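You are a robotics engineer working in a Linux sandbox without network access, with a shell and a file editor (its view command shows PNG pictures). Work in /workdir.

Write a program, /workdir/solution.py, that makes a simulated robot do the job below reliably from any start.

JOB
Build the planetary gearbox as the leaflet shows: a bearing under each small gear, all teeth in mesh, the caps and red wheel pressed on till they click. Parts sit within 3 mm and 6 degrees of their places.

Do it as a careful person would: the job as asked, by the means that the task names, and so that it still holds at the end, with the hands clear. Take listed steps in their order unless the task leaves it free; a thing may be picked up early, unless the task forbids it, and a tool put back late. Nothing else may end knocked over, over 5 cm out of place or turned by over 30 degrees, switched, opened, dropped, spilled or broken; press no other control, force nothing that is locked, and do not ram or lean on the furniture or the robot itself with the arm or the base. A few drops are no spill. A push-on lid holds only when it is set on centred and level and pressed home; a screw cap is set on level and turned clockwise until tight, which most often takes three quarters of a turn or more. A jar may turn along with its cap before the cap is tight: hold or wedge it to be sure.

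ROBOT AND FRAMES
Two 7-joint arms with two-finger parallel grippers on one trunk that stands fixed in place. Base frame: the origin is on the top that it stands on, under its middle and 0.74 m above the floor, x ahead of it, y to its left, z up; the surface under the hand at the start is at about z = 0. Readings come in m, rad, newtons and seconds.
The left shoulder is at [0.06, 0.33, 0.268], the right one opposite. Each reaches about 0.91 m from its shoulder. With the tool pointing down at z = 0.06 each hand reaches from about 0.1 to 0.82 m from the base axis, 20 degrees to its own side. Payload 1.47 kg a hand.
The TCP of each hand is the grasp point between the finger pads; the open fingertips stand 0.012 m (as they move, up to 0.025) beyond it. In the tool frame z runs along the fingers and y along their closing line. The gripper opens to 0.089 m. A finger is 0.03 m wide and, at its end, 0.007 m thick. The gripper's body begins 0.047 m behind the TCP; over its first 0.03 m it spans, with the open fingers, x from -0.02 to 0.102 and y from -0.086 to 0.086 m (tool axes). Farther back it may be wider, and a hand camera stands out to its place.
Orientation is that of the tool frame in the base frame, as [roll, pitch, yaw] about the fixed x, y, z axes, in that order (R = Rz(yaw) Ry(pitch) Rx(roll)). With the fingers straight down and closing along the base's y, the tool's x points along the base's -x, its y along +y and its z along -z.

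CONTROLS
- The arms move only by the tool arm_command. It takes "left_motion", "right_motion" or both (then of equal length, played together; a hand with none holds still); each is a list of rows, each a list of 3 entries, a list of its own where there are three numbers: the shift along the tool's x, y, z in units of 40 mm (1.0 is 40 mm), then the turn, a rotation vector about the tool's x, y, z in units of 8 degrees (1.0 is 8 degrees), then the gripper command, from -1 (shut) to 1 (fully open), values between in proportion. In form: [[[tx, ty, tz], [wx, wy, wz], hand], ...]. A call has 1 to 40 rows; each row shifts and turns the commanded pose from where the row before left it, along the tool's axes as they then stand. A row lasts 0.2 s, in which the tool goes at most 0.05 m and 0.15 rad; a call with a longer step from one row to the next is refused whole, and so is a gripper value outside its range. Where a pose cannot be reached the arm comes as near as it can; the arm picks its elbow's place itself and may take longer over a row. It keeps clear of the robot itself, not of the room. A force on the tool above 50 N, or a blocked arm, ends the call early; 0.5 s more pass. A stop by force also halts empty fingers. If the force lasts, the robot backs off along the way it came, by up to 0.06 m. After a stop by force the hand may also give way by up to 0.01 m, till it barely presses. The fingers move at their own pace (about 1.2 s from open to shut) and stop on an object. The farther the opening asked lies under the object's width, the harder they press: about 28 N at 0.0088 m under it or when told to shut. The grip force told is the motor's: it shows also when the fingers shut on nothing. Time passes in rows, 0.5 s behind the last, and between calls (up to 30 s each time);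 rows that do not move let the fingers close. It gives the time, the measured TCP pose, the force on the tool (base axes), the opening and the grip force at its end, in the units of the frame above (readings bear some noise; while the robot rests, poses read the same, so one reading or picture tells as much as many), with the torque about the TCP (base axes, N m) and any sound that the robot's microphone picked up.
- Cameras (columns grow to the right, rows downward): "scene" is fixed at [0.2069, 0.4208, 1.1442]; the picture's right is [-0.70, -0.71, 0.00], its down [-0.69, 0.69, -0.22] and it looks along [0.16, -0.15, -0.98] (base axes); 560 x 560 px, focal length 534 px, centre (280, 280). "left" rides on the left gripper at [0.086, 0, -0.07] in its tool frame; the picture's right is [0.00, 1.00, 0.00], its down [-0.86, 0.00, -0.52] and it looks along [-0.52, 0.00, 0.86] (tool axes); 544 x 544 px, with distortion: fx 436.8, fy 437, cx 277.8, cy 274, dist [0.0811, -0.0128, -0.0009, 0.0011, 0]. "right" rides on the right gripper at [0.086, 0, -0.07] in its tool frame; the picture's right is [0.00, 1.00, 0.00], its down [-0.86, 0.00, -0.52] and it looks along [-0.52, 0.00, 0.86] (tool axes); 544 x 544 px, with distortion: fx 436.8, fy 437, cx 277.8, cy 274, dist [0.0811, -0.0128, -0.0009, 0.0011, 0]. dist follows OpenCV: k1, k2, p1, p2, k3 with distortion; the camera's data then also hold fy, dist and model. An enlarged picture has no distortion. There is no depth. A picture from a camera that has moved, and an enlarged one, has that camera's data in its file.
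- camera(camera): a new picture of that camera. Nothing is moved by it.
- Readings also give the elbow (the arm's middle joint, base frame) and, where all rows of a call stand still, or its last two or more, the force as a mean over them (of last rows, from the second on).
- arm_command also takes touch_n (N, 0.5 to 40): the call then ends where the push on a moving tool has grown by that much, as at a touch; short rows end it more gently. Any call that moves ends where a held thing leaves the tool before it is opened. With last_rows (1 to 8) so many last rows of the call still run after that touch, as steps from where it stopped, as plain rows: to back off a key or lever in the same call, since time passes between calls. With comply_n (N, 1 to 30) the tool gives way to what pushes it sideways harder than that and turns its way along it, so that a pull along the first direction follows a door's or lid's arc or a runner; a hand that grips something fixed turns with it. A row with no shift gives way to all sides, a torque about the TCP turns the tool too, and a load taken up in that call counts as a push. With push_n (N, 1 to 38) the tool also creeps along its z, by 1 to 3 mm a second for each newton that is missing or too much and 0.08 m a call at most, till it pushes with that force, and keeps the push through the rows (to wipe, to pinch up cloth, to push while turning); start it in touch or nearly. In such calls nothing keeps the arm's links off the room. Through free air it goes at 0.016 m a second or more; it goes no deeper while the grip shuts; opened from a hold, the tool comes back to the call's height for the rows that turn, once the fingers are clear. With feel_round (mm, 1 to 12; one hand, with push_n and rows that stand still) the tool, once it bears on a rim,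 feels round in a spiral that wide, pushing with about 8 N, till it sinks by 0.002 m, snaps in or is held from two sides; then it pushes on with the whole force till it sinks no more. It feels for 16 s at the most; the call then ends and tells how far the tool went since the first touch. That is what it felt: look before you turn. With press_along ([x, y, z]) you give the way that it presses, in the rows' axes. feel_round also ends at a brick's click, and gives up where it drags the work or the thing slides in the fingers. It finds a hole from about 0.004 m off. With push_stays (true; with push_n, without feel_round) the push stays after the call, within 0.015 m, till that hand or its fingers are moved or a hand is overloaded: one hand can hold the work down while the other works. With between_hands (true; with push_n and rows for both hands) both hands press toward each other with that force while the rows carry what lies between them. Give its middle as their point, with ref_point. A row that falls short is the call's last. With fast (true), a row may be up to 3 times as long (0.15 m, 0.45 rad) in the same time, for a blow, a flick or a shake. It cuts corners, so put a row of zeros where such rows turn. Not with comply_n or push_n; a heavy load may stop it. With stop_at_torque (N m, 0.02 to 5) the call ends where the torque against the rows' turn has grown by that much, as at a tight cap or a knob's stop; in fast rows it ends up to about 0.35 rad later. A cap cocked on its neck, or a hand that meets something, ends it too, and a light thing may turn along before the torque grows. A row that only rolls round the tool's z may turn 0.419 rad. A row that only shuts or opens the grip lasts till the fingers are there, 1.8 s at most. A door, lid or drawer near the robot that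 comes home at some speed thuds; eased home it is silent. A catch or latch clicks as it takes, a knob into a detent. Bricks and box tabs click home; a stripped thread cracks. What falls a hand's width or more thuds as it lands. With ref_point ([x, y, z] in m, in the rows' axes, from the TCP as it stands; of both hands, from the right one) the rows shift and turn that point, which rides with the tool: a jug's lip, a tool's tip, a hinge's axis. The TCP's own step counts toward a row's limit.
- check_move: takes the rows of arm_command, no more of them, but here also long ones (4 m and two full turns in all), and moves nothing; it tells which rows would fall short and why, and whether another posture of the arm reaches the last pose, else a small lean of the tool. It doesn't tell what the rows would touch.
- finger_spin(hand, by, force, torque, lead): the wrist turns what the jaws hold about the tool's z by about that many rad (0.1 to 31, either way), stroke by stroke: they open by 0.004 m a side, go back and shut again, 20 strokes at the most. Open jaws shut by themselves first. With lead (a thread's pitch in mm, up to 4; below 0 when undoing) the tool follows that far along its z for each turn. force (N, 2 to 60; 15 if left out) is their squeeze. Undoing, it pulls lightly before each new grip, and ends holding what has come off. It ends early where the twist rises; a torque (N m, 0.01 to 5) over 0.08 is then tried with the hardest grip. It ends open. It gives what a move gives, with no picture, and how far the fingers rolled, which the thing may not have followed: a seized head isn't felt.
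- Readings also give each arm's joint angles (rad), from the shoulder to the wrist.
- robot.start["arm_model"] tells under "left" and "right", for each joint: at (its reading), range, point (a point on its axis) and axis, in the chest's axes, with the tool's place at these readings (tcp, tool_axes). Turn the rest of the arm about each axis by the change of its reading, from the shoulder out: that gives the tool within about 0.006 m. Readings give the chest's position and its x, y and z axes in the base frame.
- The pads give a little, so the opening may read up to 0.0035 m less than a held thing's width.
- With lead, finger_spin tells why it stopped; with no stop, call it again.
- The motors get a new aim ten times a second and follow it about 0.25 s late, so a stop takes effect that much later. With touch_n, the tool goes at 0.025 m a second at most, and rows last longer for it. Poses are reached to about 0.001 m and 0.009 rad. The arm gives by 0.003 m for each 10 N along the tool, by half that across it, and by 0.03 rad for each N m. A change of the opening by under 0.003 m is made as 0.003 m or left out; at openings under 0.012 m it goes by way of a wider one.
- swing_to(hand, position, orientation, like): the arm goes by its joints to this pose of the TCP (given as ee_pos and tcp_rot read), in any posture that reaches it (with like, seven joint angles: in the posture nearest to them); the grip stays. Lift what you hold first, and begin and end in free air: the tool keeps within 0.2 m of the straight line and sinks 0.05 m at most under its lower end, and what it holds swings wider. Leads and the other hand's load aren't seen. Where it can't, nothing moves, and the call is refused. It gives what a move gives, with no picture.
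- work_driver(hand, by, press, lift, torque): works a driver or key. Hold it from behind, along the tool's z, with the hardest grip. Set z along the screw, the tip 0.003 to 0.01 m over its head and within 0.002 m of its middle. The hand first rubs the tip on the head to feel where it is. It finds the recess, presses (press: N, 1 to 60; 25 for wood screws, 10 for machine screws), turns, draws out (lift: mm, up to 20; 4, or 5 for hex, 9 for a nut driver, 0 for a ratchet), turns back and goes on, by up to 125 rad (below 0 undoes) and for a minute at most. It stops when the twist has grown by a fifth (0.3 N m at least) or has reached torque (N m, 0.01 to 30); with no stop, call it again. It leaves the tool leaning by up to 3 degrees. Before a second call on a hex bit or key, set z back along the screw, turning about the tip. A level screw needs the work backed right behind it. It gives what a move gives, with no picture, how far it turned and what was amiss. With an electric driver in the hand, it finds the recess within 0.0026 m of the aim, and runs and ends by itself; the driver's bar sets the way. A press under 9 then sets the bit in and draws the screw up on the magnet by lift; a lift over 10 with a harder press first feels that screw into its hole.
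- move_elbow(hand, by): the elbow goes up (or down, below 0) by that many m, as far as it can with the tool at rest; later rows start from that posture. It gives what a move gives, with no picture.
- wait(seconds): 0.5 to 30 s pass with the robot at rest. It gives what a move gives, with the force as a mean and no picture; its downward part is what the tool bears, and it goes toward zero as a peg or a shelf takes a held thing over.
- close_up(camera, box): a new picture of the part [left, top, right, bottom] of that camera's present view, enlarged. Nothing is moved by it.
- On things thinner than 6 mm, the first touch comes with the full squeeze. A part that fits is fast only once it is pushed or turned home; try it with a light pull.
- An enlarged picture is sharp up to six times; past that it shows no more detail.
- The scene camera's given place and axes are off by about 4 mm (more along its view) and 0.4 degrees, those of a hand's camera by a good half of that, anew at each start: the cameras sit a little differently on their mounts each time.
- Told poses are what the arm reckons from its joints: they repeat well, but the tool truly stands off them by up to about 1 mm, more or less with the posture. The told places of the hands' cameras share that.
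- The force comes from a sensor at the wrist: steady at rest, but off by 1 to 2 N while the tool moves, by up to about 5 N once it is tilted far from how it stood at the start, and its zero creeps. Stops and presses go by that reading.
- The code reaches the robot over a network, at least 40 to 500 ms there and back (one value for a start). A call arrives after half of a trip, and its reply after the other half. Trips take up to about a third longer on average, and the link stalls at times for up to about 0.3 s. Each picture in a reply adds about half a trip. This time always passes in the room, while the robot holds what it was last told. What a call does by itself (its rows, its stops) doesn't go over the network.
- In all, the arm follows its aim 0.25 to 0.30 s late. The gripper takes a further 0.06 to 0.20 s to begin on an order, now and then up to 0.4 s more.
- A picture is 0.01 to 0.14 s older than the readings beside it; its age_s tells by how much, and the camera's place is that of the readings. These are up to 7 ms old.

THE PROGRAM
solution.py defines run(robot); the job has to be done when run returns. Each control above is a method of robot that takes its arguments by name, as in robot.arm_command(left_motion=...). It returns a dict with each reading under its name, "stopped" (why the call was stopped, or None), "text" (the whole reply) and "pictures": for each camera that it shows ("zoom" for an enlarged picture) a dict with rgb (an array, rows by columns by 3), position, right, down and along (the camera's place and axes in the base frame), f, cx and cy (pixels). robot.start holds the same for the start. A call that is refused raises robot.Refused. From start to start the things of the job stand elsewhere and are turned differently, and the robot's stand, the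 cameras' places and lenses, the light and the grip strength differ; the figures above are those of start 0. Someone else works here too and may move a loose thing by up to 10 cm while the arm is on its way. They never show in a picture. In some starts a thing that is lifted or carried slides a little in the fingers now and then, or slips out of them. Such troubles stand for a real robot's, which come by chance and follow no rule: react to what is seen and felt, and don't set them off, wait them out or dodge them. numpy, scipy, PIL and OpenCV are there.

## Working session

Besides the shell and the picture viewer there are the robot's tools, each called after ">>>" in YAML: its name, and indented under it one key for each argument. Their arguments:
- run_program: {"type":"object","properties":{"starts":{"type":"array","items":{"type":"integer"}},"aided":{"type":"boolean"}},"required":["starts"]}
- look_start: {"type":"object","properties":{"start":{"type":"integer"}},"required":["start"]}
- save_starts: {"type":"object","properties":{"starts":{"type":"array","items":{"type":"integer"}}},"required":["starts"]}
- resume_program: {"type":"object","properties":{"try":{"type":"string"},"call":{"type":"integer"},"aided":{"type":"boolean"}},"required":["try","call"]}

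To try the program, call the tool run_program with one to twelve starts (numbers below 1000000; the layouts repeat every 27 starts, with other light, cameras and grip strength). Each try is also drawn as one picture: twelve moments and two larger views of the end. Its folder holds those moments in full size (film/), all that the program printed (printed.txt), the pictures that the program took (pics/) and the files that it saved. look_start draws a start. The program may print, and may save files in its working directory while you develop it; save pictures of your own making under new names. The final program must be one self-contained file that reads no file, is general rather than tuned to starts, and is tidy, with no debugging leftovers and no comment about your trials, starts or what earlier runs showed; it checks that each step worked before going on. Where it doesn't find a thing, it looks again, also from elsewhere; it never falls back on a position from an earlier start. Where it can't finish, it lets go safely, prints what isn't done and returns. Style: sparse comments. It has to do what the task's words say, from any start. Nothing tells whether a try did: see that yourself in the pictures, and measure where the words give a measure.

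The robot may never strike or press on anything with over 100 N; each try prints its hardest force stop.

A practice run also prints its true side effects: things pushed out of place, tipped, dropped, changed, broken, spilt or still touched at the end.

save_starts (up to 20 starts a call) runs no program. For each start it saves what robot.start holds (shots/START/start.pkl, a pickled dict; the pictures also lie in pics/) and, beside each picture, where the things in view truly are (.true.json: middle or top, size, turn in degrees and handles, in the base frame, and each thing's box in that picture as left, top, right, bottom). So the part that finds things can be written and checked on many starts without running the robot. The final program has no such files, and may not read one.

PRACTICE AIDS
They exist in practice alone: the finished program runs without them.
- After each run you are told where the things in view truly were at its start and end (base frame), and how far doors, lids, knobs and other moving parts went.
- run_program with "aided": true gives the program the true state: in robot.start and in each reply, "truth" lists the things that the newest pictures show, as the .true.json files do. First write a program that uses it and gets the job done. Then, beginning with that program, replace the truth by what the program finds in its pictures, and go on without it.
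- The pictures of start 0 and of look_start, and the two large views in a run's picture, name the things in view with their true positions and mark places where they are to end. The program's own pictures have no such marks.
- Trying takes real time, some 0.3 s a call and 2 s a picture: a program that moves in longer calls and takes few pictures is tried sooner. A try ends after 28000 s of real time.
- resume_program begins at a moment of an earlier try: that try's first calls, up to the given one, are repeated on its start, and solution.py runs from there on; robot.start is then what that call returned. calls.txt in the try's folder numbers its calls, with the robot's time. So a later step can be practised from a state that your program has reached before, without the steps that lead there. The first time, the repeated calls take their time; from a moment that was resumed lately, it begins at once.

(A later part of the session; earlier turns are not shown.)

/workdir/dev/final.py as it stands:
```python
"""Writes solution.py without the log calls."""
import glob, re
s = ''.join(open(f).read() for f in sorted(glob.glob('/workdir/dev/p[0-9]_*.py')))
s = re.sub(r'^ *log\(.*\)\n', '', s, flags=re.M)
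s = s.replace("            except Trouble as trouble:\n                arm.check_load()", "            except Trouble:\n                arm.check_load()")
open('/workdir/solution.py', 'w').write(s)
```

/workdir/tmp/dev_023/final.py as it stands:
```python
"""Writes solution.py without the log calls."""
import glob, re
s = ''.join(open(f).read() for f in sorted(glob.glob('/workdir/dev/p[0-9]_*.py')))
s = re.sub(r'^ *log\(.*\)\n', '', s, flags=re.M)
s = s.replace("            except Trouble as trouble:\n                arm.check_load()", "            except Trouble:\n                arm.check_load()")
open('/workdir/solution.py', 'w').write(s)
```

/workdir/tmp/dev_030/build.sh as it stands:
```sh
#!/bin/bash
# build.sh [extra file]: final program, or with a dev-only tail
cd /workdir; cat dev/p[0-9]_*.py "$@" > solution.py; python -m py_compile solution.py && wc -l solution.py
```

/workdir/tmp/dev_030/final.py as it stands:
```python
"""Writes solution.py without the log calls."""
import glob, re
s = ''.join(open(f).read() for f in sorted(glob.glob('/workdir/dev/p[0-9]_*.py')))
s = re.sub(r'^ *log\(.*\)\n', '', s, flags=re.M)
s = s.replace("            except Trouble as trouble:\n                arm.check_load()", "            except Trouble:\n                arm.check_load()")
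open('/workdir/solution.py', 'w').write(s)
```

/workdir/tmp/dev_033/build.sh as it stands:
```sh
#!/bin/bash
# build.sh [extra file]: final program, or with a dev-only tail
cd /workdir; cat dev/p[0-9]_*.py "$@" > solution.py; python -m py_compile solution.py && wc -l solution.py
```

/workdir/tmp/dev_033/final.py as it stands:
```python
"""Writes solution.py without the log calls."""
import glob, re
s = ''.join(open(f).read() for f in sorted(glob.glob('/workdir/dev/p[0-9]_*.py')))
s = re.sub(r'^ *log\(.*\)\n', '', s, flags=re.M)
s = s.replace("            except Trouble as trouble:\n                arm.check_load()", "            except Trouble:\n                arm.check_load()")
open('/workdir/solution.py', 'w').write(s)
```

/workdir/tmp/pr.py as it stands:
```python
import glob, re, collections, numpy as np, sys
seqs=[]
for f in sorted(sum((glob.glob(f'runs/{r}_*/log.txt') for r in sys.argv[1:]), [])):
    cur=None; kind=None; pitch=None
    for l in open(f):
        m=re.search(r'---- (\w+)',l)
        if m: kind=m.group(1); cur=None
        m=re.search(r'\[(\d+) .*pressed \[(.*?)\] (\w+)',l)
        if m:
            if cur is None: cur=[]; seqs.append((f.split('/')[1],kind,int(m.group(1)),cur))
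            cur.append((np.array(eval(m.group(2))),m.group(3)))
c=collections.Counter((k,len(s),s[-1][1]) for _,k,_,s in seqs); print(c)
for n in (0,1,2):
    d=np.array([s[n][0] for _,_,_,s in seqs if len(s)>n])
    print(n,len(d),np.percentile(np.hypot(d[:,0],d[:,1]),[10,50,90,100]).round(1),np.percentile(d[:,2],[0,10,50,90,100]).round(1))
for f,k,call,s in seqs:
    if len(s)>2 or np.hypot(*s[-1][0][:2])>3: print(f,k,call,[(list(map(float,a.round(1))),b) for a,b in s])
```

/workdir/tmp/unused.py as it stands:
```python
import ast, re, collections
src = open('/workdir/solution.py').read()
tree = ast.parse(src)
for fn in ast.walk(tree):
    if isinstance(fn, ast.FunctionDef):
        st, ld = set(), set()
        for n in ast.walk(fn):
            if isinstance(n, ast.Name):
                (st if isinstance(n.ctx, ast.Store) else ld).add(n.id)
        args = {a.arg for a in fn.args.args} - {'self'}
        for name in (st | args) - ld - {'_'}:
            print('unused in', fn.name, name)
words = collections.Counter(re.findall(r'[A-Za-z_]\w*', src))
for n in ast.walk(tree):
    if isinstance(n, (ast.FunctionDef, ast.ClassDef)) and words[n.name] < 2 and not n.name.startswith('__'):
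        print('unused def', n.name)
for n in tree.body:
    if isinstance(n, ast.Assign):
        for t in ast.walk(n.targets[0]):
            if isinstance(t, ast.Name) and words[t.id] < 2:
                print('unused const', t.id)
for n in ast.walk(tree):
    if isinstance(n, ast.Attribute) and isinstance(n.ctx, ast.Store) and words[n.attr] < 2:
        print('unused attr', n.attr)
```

View /workdir/tmp/a.png

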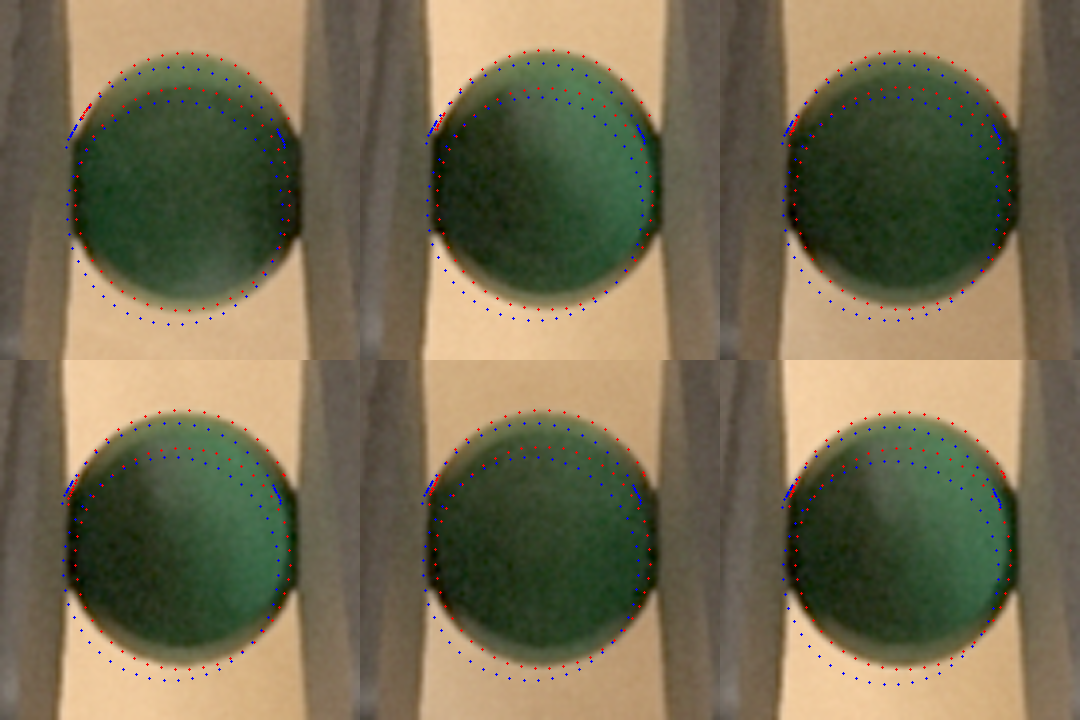

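```bash
cd /workdir; dev/build.sh dev/e_log.py; python tmp/unused.py
```

```text
2269 solution.py
```

>>> run_program:
  starts: [8108,185,188,212,1023,8135]

```text
start 8108: the program ran to its end; ended at 1082 s after 475 calls; force stops 0; side effects: none; picture: runs/034_start8108/film.png
truly, at the start (base frame, m): gearbox base middle [0.565, 0.111, 0.03], turned 10.0 degrees; ball bearing middle [0.727, -0.144, 0.016], turned 176.0 degrees; ball bearing middle [0.687, -0.141, 0.016], turned 176.0 degrees; ball bearing middle [0.647, -0.138, 0.016], turned 176.0 degrees; ball bearing middle [0.607, -0.135, 0.016], turned 176.0 degrees; sun gear middle [0.746, -0.06, 0.025], turned 49.0 degrees; planet gear middle [0.76, 0.204, 0.013], turned 98.0 degrees; planet gear middle [0.647, 0.24, 0.013], turned 151.0 degrees; planet gear middle [0.873, -0.262, 0.013], turned -18.0 degrees; ring gear middle [0.771, 0.055, 0.008], turned 178.0 degrees; spacer middle [0.15, -0.16, 0.015], turned 116.0 degrees; spacer middle [0.43, 0.104, 0.015], turned -71.0 degrees; spacer middle [0.393, 0.165, 0.015], turned -39.0 degrees; spacer middle [0.33, -0.097, 0.015], turned -93.0 degrees; cover frame middle [0.323, 0.008, 0.014], turned 171.0 degrees; locking cap middle [0.359, -0.133, 0.008], turned -88.0 degrees
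truly, at the end (base frame, m): gearbox base middle [0.566, 0.111, 0.03], turned 9.0 degrees; sun gear middle [0.566, 0.111, 0.039], turned 71.0 degrees; planet gear middle [0.538, 0.088, 0.027], turned 142.0 degrees; planet gear middle [0.56, 0.146, 0.027], turned 83.0 degrees; planet gear middle [0.6, 0.098, 0.027], turned -37.0 degrees; ring gear middle [0.566, 0.111, 0.02], turned -81.0 degrees; spacer middle [0.635, 0.062, 0.027], turned -133.0 degrees; spacer middle [0.615, 0.18, 0.027], turned -166.0 degrees; spacer middle [0.497, 0.16, 0.027], turned -46.0 degrees; spacer middle [0.517, 0.042, 0.027], turned 22.0 degrees; cover frame middle [0.566, 0.111, 0.045], turned 99.0 degrees; locking cap middle [0.517, 0.042, 0.058], turned -80.0 degrees; locking cap middle [0.635, 0.062, 0.058], turned -108.0 degrees; locking cap middle [0.497, 0.16, 0.058], turned -115.0 degrees; locking cap middle [0.615, 0.18, 0.058], turned -156.0 degrees; drive wheel middle [0.566, 0.111, 0.061], turned 126.0 degrees
Setback with the bearing: the bearing does not go in.
The gearbox is built.

start 185: the program ran to its end; ended at 1164 s after 589 calls; force stops 0; side effects: none; picture: runs/034_start185/film.png
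truly, at the start (base frame, m): gearbox base middle [0.382, 0.099, 0.03], turned 11.0 degrees; ball bearing middle [0.522, -0.151, 0.016], turned 141.0 degrees; ball bearing middle [0.491, -0.126, 0.016], turned 141.0 degrees; ball bearing middle [0.459, -0.101, 0.016], turned 141.0 degrees; ball bearing middle [0.428, -0.076, 0.016], turned 141.0 degrees; sun gear middle [0.598, -0.097, 0.025], turned -152.0 degrees; planet gear middle [0.596, 0.284, 0.013], turned -36.0 degrees; planet gear middle [0.739, 0.095, 0.013], turned -124.0 degrees; planet gear middle [0.707, -0.074, 0.013], turned -80.0 degrees; ring gear middle [0.561, 0.065, 0.008], turned 99.0 degrees; spacer middle [0.067, -0.137, 0.015], turned 11.0 degrees; spacer middle [0.064, 0.228, 0.015], turned -49.0 degrees; spacer middle [0.054, -0.206, 0.015], turned 103.0 degrees; spacer middle [-0.038, 0.092, 0.015], turned 38.0 degrees; cover frame middle [0.197, 0.013, 0.014], turned -177.0 degrees; locking cap middle [0.186, -0.097, 0.008], turned -149.0 degrees
truly, at the end (base frame, m): gearbox base middle [0.385, 0.1, 0.03], turned 11.0 degrees; sun gear middle [0.385, 0.1, 0.039], turned -137.0 degrees; planet gear middle [0.378, 0.135, 0.027], turned -125.0 degrees; planet gear middle [0.419, 0.089, 0.027], turned -124.0 degrees; planet gear middle [0.358, 0.076, 0.027], turned -64.0 degrees; ring gear middle [0.386, 0.1, 0.02], turned 131.0 degrees; spacer middle [0.432, 0.171, 0.027], turned -146.0 degrees; spacer middle [0.338, 0.03, 0.027], turned -38.0 degrees; spacer middle [0.456, 0.053, 0.027], turned 123.0 degrees; cover frame middle [0.385, 0.1, 0.045], turned -79.0 degrees; locking cap middle [0.314, 0.147, 0.058], turned -108.0 degrees; locking cap middle [0.455, 0.053, 0.058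], turned 81.0 degrees; locking cap middle [0.432, 0.171, 0.058], turned 161.0 degrees; locking cap middle [0.338, 0.029, 0.058], turned 34.0 degrees; drive wheel middle [0.385, 0.1, 0.061], turned 112.0 degrees; bearing holder middle [0.476, -0.113, 0.009], turned 141.0 degrees
Setback with the spacer: the spacer has slipped out.
The gearbox is built.

start 188: the program ran to its end; ended at 1146 s after 546 calls; force stops 0; side effects: none; picture: runs/034_start188/film.png
truly, at the start (base frame, m): gearbox base middle [0.304, 0.203, 0.03], turned -128.0 degrees; ball bearing middle [0.576, 0.323, 0.016], turned -126.0 degrees; ball bearing middle [0.552, 0.291, 0.016], turned -126.0 degrees; ball bearing middle [0.529, 0.258, 0.016], turned -126.0 degrees; ball bearing middle [0.506, 0.226, 0.016], turned -126.0 degrees; sun gear middle [0.504, 0.616, 0.025], turned -155.0 degrees; planet gear middle [0.276, 0.486, 0.013], turned 95.0 degrees; planet gear middle [0.643, 0.28, 0.013], turned -127.0 degrees; planet gear middle [0.65, 0.379, 0.013], turned -158.0 degrees; ring gear middle [0.393, 0.357, 0.008], turned -130.0 degrees; spacer middle [0.112, 0.211, 0.015], turned -124.0 degrees; spacer middle [0.255, -0.072, 0.015], turned -76.0 degrees; spacer middle [0.394, 0.126, 0.015], turned -115.0 degrees; cover frame middle [0.17, 0.057, 0.014], turned -135.0 degrees; locking cap middle [0.182, 0.301, 0.008], turned -103.0 degrees; locking cap middle [0.167, -0.097, 0.008], turned 158.0 degrees
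truly, at the end (base frame, m): gearbox base middle [0.305, 0.205, 0.03], turned -129.0 degrees; sun gear middle [0.305, 0.205, 0.039], turned 142.0 degrees; planet gear middle [0.333, 0.182, 0.027], turned 5.0 degrees; planet gear middle [0.311, 0.24, 0.027], turned 156.0 degrees; planet gear middle [0.272, 0.192, 0.027], turned -145.0 degrees; ring gear middle [0.305, 0.205, 0.02], turned 111.0 degrees; spacer middle [0.221, 0.196, 0.027], turned -178.0 degrees; spacer middle [0.297, 0.289, 0.027], turned -166.0 degrees; spacer middle [0.389, 0.214, 0.027], turned 111.0 degrees; spacer middle [0.314, 0.121, 0.027], turned -5.0 degrees; cover frame middle [0.305, 0.204, 0.045], turned -39.0 degrees; locking cap middle [0.296, 0.289, 0.058], turned -21.0 degrees; locking cap middle [0.389, 0.213, 0.058], turned -136.0 degrees; locking cap middle [0.221, 0.196, 0.058], turned -89.0 degrees; locking cap middle [0.314, 0.12, 0.058], turned -118.0 degrees; drive wheel middle [0.305, 0.205, 0.061], turned 137.0 degrees
Setback with the wheel: the left arm would meet the robot.
The gearbox is built.

start 212: the program ran to its end; ended at 1020 s after 549 calls; force stops 0; side effects: none; picture: runs/034_start212/film.png
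truly, at the start (base frame, m): gearbox base middle [0.382, 0.099, 0.03], turned 11.0 degrees; ball bearing middle [0.522, -0.151, 0.016], turned 141.0 degrees; ball bearing middle [0.491, -0.126, 0.016], turned 141.0 degrees; ball bearing middle [0.459, -0.101, 0.016], turned 141.0 degrees; ball bearing middle [0.428, -0.076, 0.016], turned 141.0 degrees; sun gear middle [0.598, -0.097, 0.025], turned -152.0 degrees; planet gear middle [0.596, 0.284, 0.013], turned -36.0 degrees; planet gear middle [0.739, 0.095, 0.013], turned -124.0 degrees; planet gear middle [0.707, -0.074, 0.013], turned -80.0 degrees; ring gear middle [0.561, 0.065, 0.008], turned 99.0 degrees; spacer middle [0.067, -0.137, 0.015], turned 11.0 degrees; spacer middle [0.064, 0.228, 0.015], turned -49.0 degrees; spacer middle [0.054, -0.206, 0.015], turned 103.0 degrees; spacer middle [-0.038, 0.092, 0.015], turned 38.0 degrees; cover frame middle [0.197, 0.013, 0.014], turned -177.0 degrees; locking cap middle [0.186, -0.097, 0.008], turned -149.0 degrees
truly, at the end (base frame, m): gearbox base middle [0.383, 0.099, 0.03], turned 11.0 degrees; sun gear middle [0.384, 0.1, 0.039], turned -139.0 degrees; planet gear middle [0.377, 0.134, 0.027], turned -123.0 degrees; planet gear middle [0.418, 0.088, 0.027], turned -95.0 degrees; planet gear middle [0.357, 0.076, 0.027], turned -64.0 degrees; ring gear middle [0.384, 0.099, 0.02], turned 71.0 degrees; spacer middle [0.313, 0.147, 0.027], turned -62.0 degrees; spacer middle [0.336, 0.029, 0.027], turned -35.0 degrees; cover frame middle [0.384, 0.1, 0.045], turned 101.0 degrees; locking cap middle [0.313, 0.146, 0.058], turned -108.0 degrees; locking cap middle [0.454, 0.052, 0.058], turned 65.0 degrees; locking cap middle [0.431, 0.17,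 0.058], turned -109.0 degrees; locking cap middle [0.336, 0.029, 0.058], turned 33.0 degrees; drive wheel middle [0.384, 0.1, 0.061], turned -173.0 degrees; cover rest middle [0.197, 0.012, 0.005], turned -177.0 degrees
Setback with the planet: the planet is not between the fingers.
Setback with the planet: the planet is no longer there.
The gearbox is built.

start 1023: the program ran to its end; ended at 1051 s after 478 calls; force stops 0; side effects: none; picture: runs/034_start1023/film.png
truly, at the start (base frame, m): gearbox base middle [0.388, 0.234, 0.03], turned -139.0 degrees; ball bearing middle [0.656, 0.382, 0.016], turned -116.0 degrees; ball bearing middle [0.639, 0.346, 0.016], turned -116.0 degrees; ball bearing middle [0.621, 0.31, 0.016], turned -116.0 degrees; ball bearing middle [0.604, 0.274, 0.016], turned -116.0 degrees; sun gear middle [0.417, 0.612, 0.025], turned 158.0 degrees; planet gear middle [0.513, 0.441, 0.013], turned 38.0 degrees; planet gear middle [0.667, 0.645, 0.013], turned -26.0 degrees; planet gear middle [0.623, 0.519, 0.013], turned -154.0 degrees; ring gear middle [0.335, 0.471, 0.008], turned 83.0 degrees; spacer middle [0.263, -0.101, 0.015], turned 172.0 degrees; spacer middle [0.095, 0.224, 0.015], turned 161.0 degrees; spacer middle [0.212, 0.262, 0.015], turned 176.0 degrees; cover frame middle [0.27, 0.038, 0.012], turned -137.0 degrees; locking cap middle [0.133, -0.011, 0.008], turned -128.0 degrees; locking cap middle [0.18, 0.371, 0.008], turned 10.0 degrees
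truly, at the end (base frame, m): gearbox base middle [0.389, 0.234, 0.03], turned -139.0 degrees; sun gear middle [0.389, 0.234, 0.039], turned 101.0 degrees; planet gear middle [0.412, 0.206, 0.027], turned -36.0 degrees; planet gear middle [0.354, 0.227, 0.027], turned -65.0 degrees; planet gear middle [0.401, 0.267, 0.027], turned -94.0 degrees; ring gear middle [0.388, 0.233, 0.02], turned 40.0 degrees; spacer middle [0.396, 0.318, 0.027], turned -7.0 degrees; spacer middle [0.382, 0.149, 0.027], turned -148.0 degrees; spacer middle [0.305, 0.241, 0.027], turned 55.0 degrees; spacer middle [0.474, 0.227, 0.027], turned -8.0 degrees; cover frame middle [0.389, 0.234, 0.045], turned -49.0 degrees; locking cap middle [0.395, 0.318, 0.058], turned 35.0 degrees; locking cap middle [0.304, 0.24, 0.058], turned 114.0 degrees; locking cap middle [0.473, 0.227, 0.058], turned -16.0 degrees; locking cap middle [0.382, 0.149, 0.058], turned -49.0 degrees; drive wheel middle [0.389, 0.234, 0.061], turned -46.0 degrees
The gearbox is built.

start 8135: the program ran to its end; ended at 1063 s after 505 calls; force stops 0; side effects: none; picture: runs/034_start8135/film.png
truly, at the start (base frame, m): gearbox base middle [0.565, 0.111, 0.03], turned 10.0 degrees; ball bearing middle [0.727, -0.144, 0.016], turned 176.0 degrees; ball bearing middle [0.687, -0.141, 0.016], turned 176.0 degrees; ball bearing middle [0.647, -0.138, 0.016], turned 176.0 degrees; ball bearing middle [0.607, -0.135, 0.016], turned 176.0 degrees; sun gear middle [0.746, -0.06, 0.025], turned 49.0 degrees; planet gear middle [0.76, 0.203, 0.013], turned 98.0 degrees; planet gear middle [0.647, 0.24, 0.013], turned 151.0 degrees; planet gear middle [0.873, -0.262, 0.013], turned -18.0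 degrees; ring gear middle [0.771, 0.055, 0.008], turned 178.0 degrees; spacer middle [0.15, -0.16, 0.015], turned 116.0 degrees; spacer middle [0.43, 0.104, 0.015], turned -71.0 degrees; spacer middle [0.393, 0.165, 0.015], turned -39.0 degrees; spacer middle [0.33, -0.097, 0.015], turned -93.0 degrees; cover frame middle [0.323, 0.008, 0.014], turned 171.0 degrees; locking cap middle [0.359, -0.133, 0.008], turned -88.0 degrees
truly, at the end (base frame, m): gearbox base middle [0.566, 0.111, 0.03], turned 9.0 degrees; sun gear middle [0.567, 0.111, 0.039], turned 71.0 degrees; planet gear middle [0.539, 0.088, 0.027], turned 143.0 degrees; planet gear middle [0.561, 0.146, 0.027], turned 83.0 degrees; planet gear middle [0.6, 0.099, 0.027], turned 144.0 degrees; ring gear middle [0.567, 0.111, 0.02], turned -141.0 degrees; spacer middle [0.635, 0.062, 0.027], turned -133.0 degrees; spacer middle [0.616, 0.18, 0.027], turned -166.0 degrees; spacer middle [0.498, 0.16, 0.027], turned -46.0 degrees; spacer middle [0.517, 0.042, 0.027], turned 23.0 degrees; cover frame middle [0.567, 0.111, 0.045], turned -171.0 degrees; locking cap middle [0.517, 0.042, 0.058], turned -79.0 degrees; locking cap middle [0.635, 0.062, 0.058], turned -109.0 degrees; locking cap middle [0.497, 0.16, 0.058], turned -115.0 degrees; locking cap middle [0.616, 0.18, 0.058], turned -156.0 degrees; drive wheel middle [0.567, 0.111, 0.061], turned 126.0 degrees
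Setback with the ring: the fingers met something above the ring.
Setback with the ring: the ring is no longer there.
The gearbox is built.
```

```bash
cd /workdir; python dev/final.py; grep -E "TROUBLE|BUG|STOP|LOST" runs/034_*/log.txt | cut -c6-170; grep -h -A2 "end-on" runs/034_*/log.txt | cut -c1-120; python tmp/pr.py 034 2>&1 | head -3
```

```text
034_start185/log.txt:[290 546s p87] STOP arm_command stopped in row 4 (left hand): the held thing left the tool; the commanded pose is now the measured one
034_start185/log.txt:[291 551s p87] TROUBLE the spacer has slipped out
034_start185/log.txt:[291 551s p87] LOST spacer [329.40,-85.20,31.70]
034_start188/log.txt:[483 1024s p119] TROUBLE the left arm would meet the robot
034_start212/log.txt:[163 291s p55] TROUBLE the planet is not between the fingers
034_start212/log.txt:[167 296s p56] TROUBLE the planet is no longer there
034_start8108/log.txt:[72 170s p26] TROUBLE the bearing does not go in
034_start8135/log.txt:[233 474s p72] TROUBLE the fingers met something above the ring
034_start8135/log.txt:[239 485s p74] TROUBLE the ring is no longer there
[420 922s p113] end-on [3.90,0.37,-4.45] 0.80
[420 922s p113] in hand [-0.49,0.59,-0.29] [0.15,3.56,0.08] ray 0.15 q 0.80
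[422 929s p113] set down -0.17 drop 0.00 lean 0.00
--
[509 1004s p134] end-on [3.72,-0.26,-4.77] 0.82
[509 1004s p134] in hand [-0.47,-0.36,-0.42] [-0.22,1.79,-0.17] ray 0.04 q 0.82
[511 1013s p134] set down 0.13 drop 0.00 lean 0.00
--
[431 906s p114] end-on [2.65,-0.27,-3.80] 0.83
[431 906s p114] in hand [-0.58,-0.58,-0.39] [0.10,0.26,0.06] ray 0.15 q 0.83
[433 912s p114] set down -0.39 drop 0.00 lean 0.00
--
[466 856s p125] end-on [3.49,0.13,-4.60] 0.85
[466 856s p125] in hand [-0.18,0.20,-0.15] [0.11,0.44,0.08] ray 0.02 q 0.85
[468 863s p125] set down -0.18 drop 0.00 lean 0.00
Counter({('cap', 2, 'None'): 14, ('cap', 2, 'snap'): 10, ('wheel', 2, 'snap'): 4, ('wheel', 2, 'None'): 2})
0 30 [0.4 0.9 1.2 1.7] [-2.  -1.3 -0.3  0.6  1.6]
1 30 [0.4 1.2 3.2 5.4] [-2.6 -1.8 -1.  -0.2  0.5]
```

```bash
cd /workdir; python dev/final.py; python -m py_compile solution.py; python tmp/unused.py; awk 'length>120' solution.py; wc -l solution.py; grep -n "^ *log(\|pickle\|truth" solution.py; cp solution.py tmp/final_035.py; grep -n "#" solution.py | grep -v "# -----"
```

```text
unused def run
2173 solution.py
701:# The leaflet's figures: across and up the sheet (mm), and how dark and how red each is.
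1100:        # The other arm counts as it stands or, if it is still to make way, by its shoulder turned aside.
1142:        # A way may be as tight as its ends are, but only close to them.
1485:    # Seen end-on, a thing's narrow top can pass for its wider foot, which makes it seem to have risen in the fingers.
1490:    # Distance is what a picture tells worst, so the height at which it was taken counts more, unless it has slid.
1628:# How the tool slants as it takes a fallen thing, and how far it can turn from there before it meets the table.
1666:        # On the flats of its hub a gear does not turn as the fingers shut.
1743:    # What was planned gets some grace, so that a finer measurement does not upset it.
1904:    # An early stop may be due to the place; if it comes at the next one too, the load hangs lower than it seems.
1977:    # The arm strays a little from its aim, and about half of that lasts.
2037:        # Under load the fingertips slide over the top, so the next press starts a little to the other side.
```

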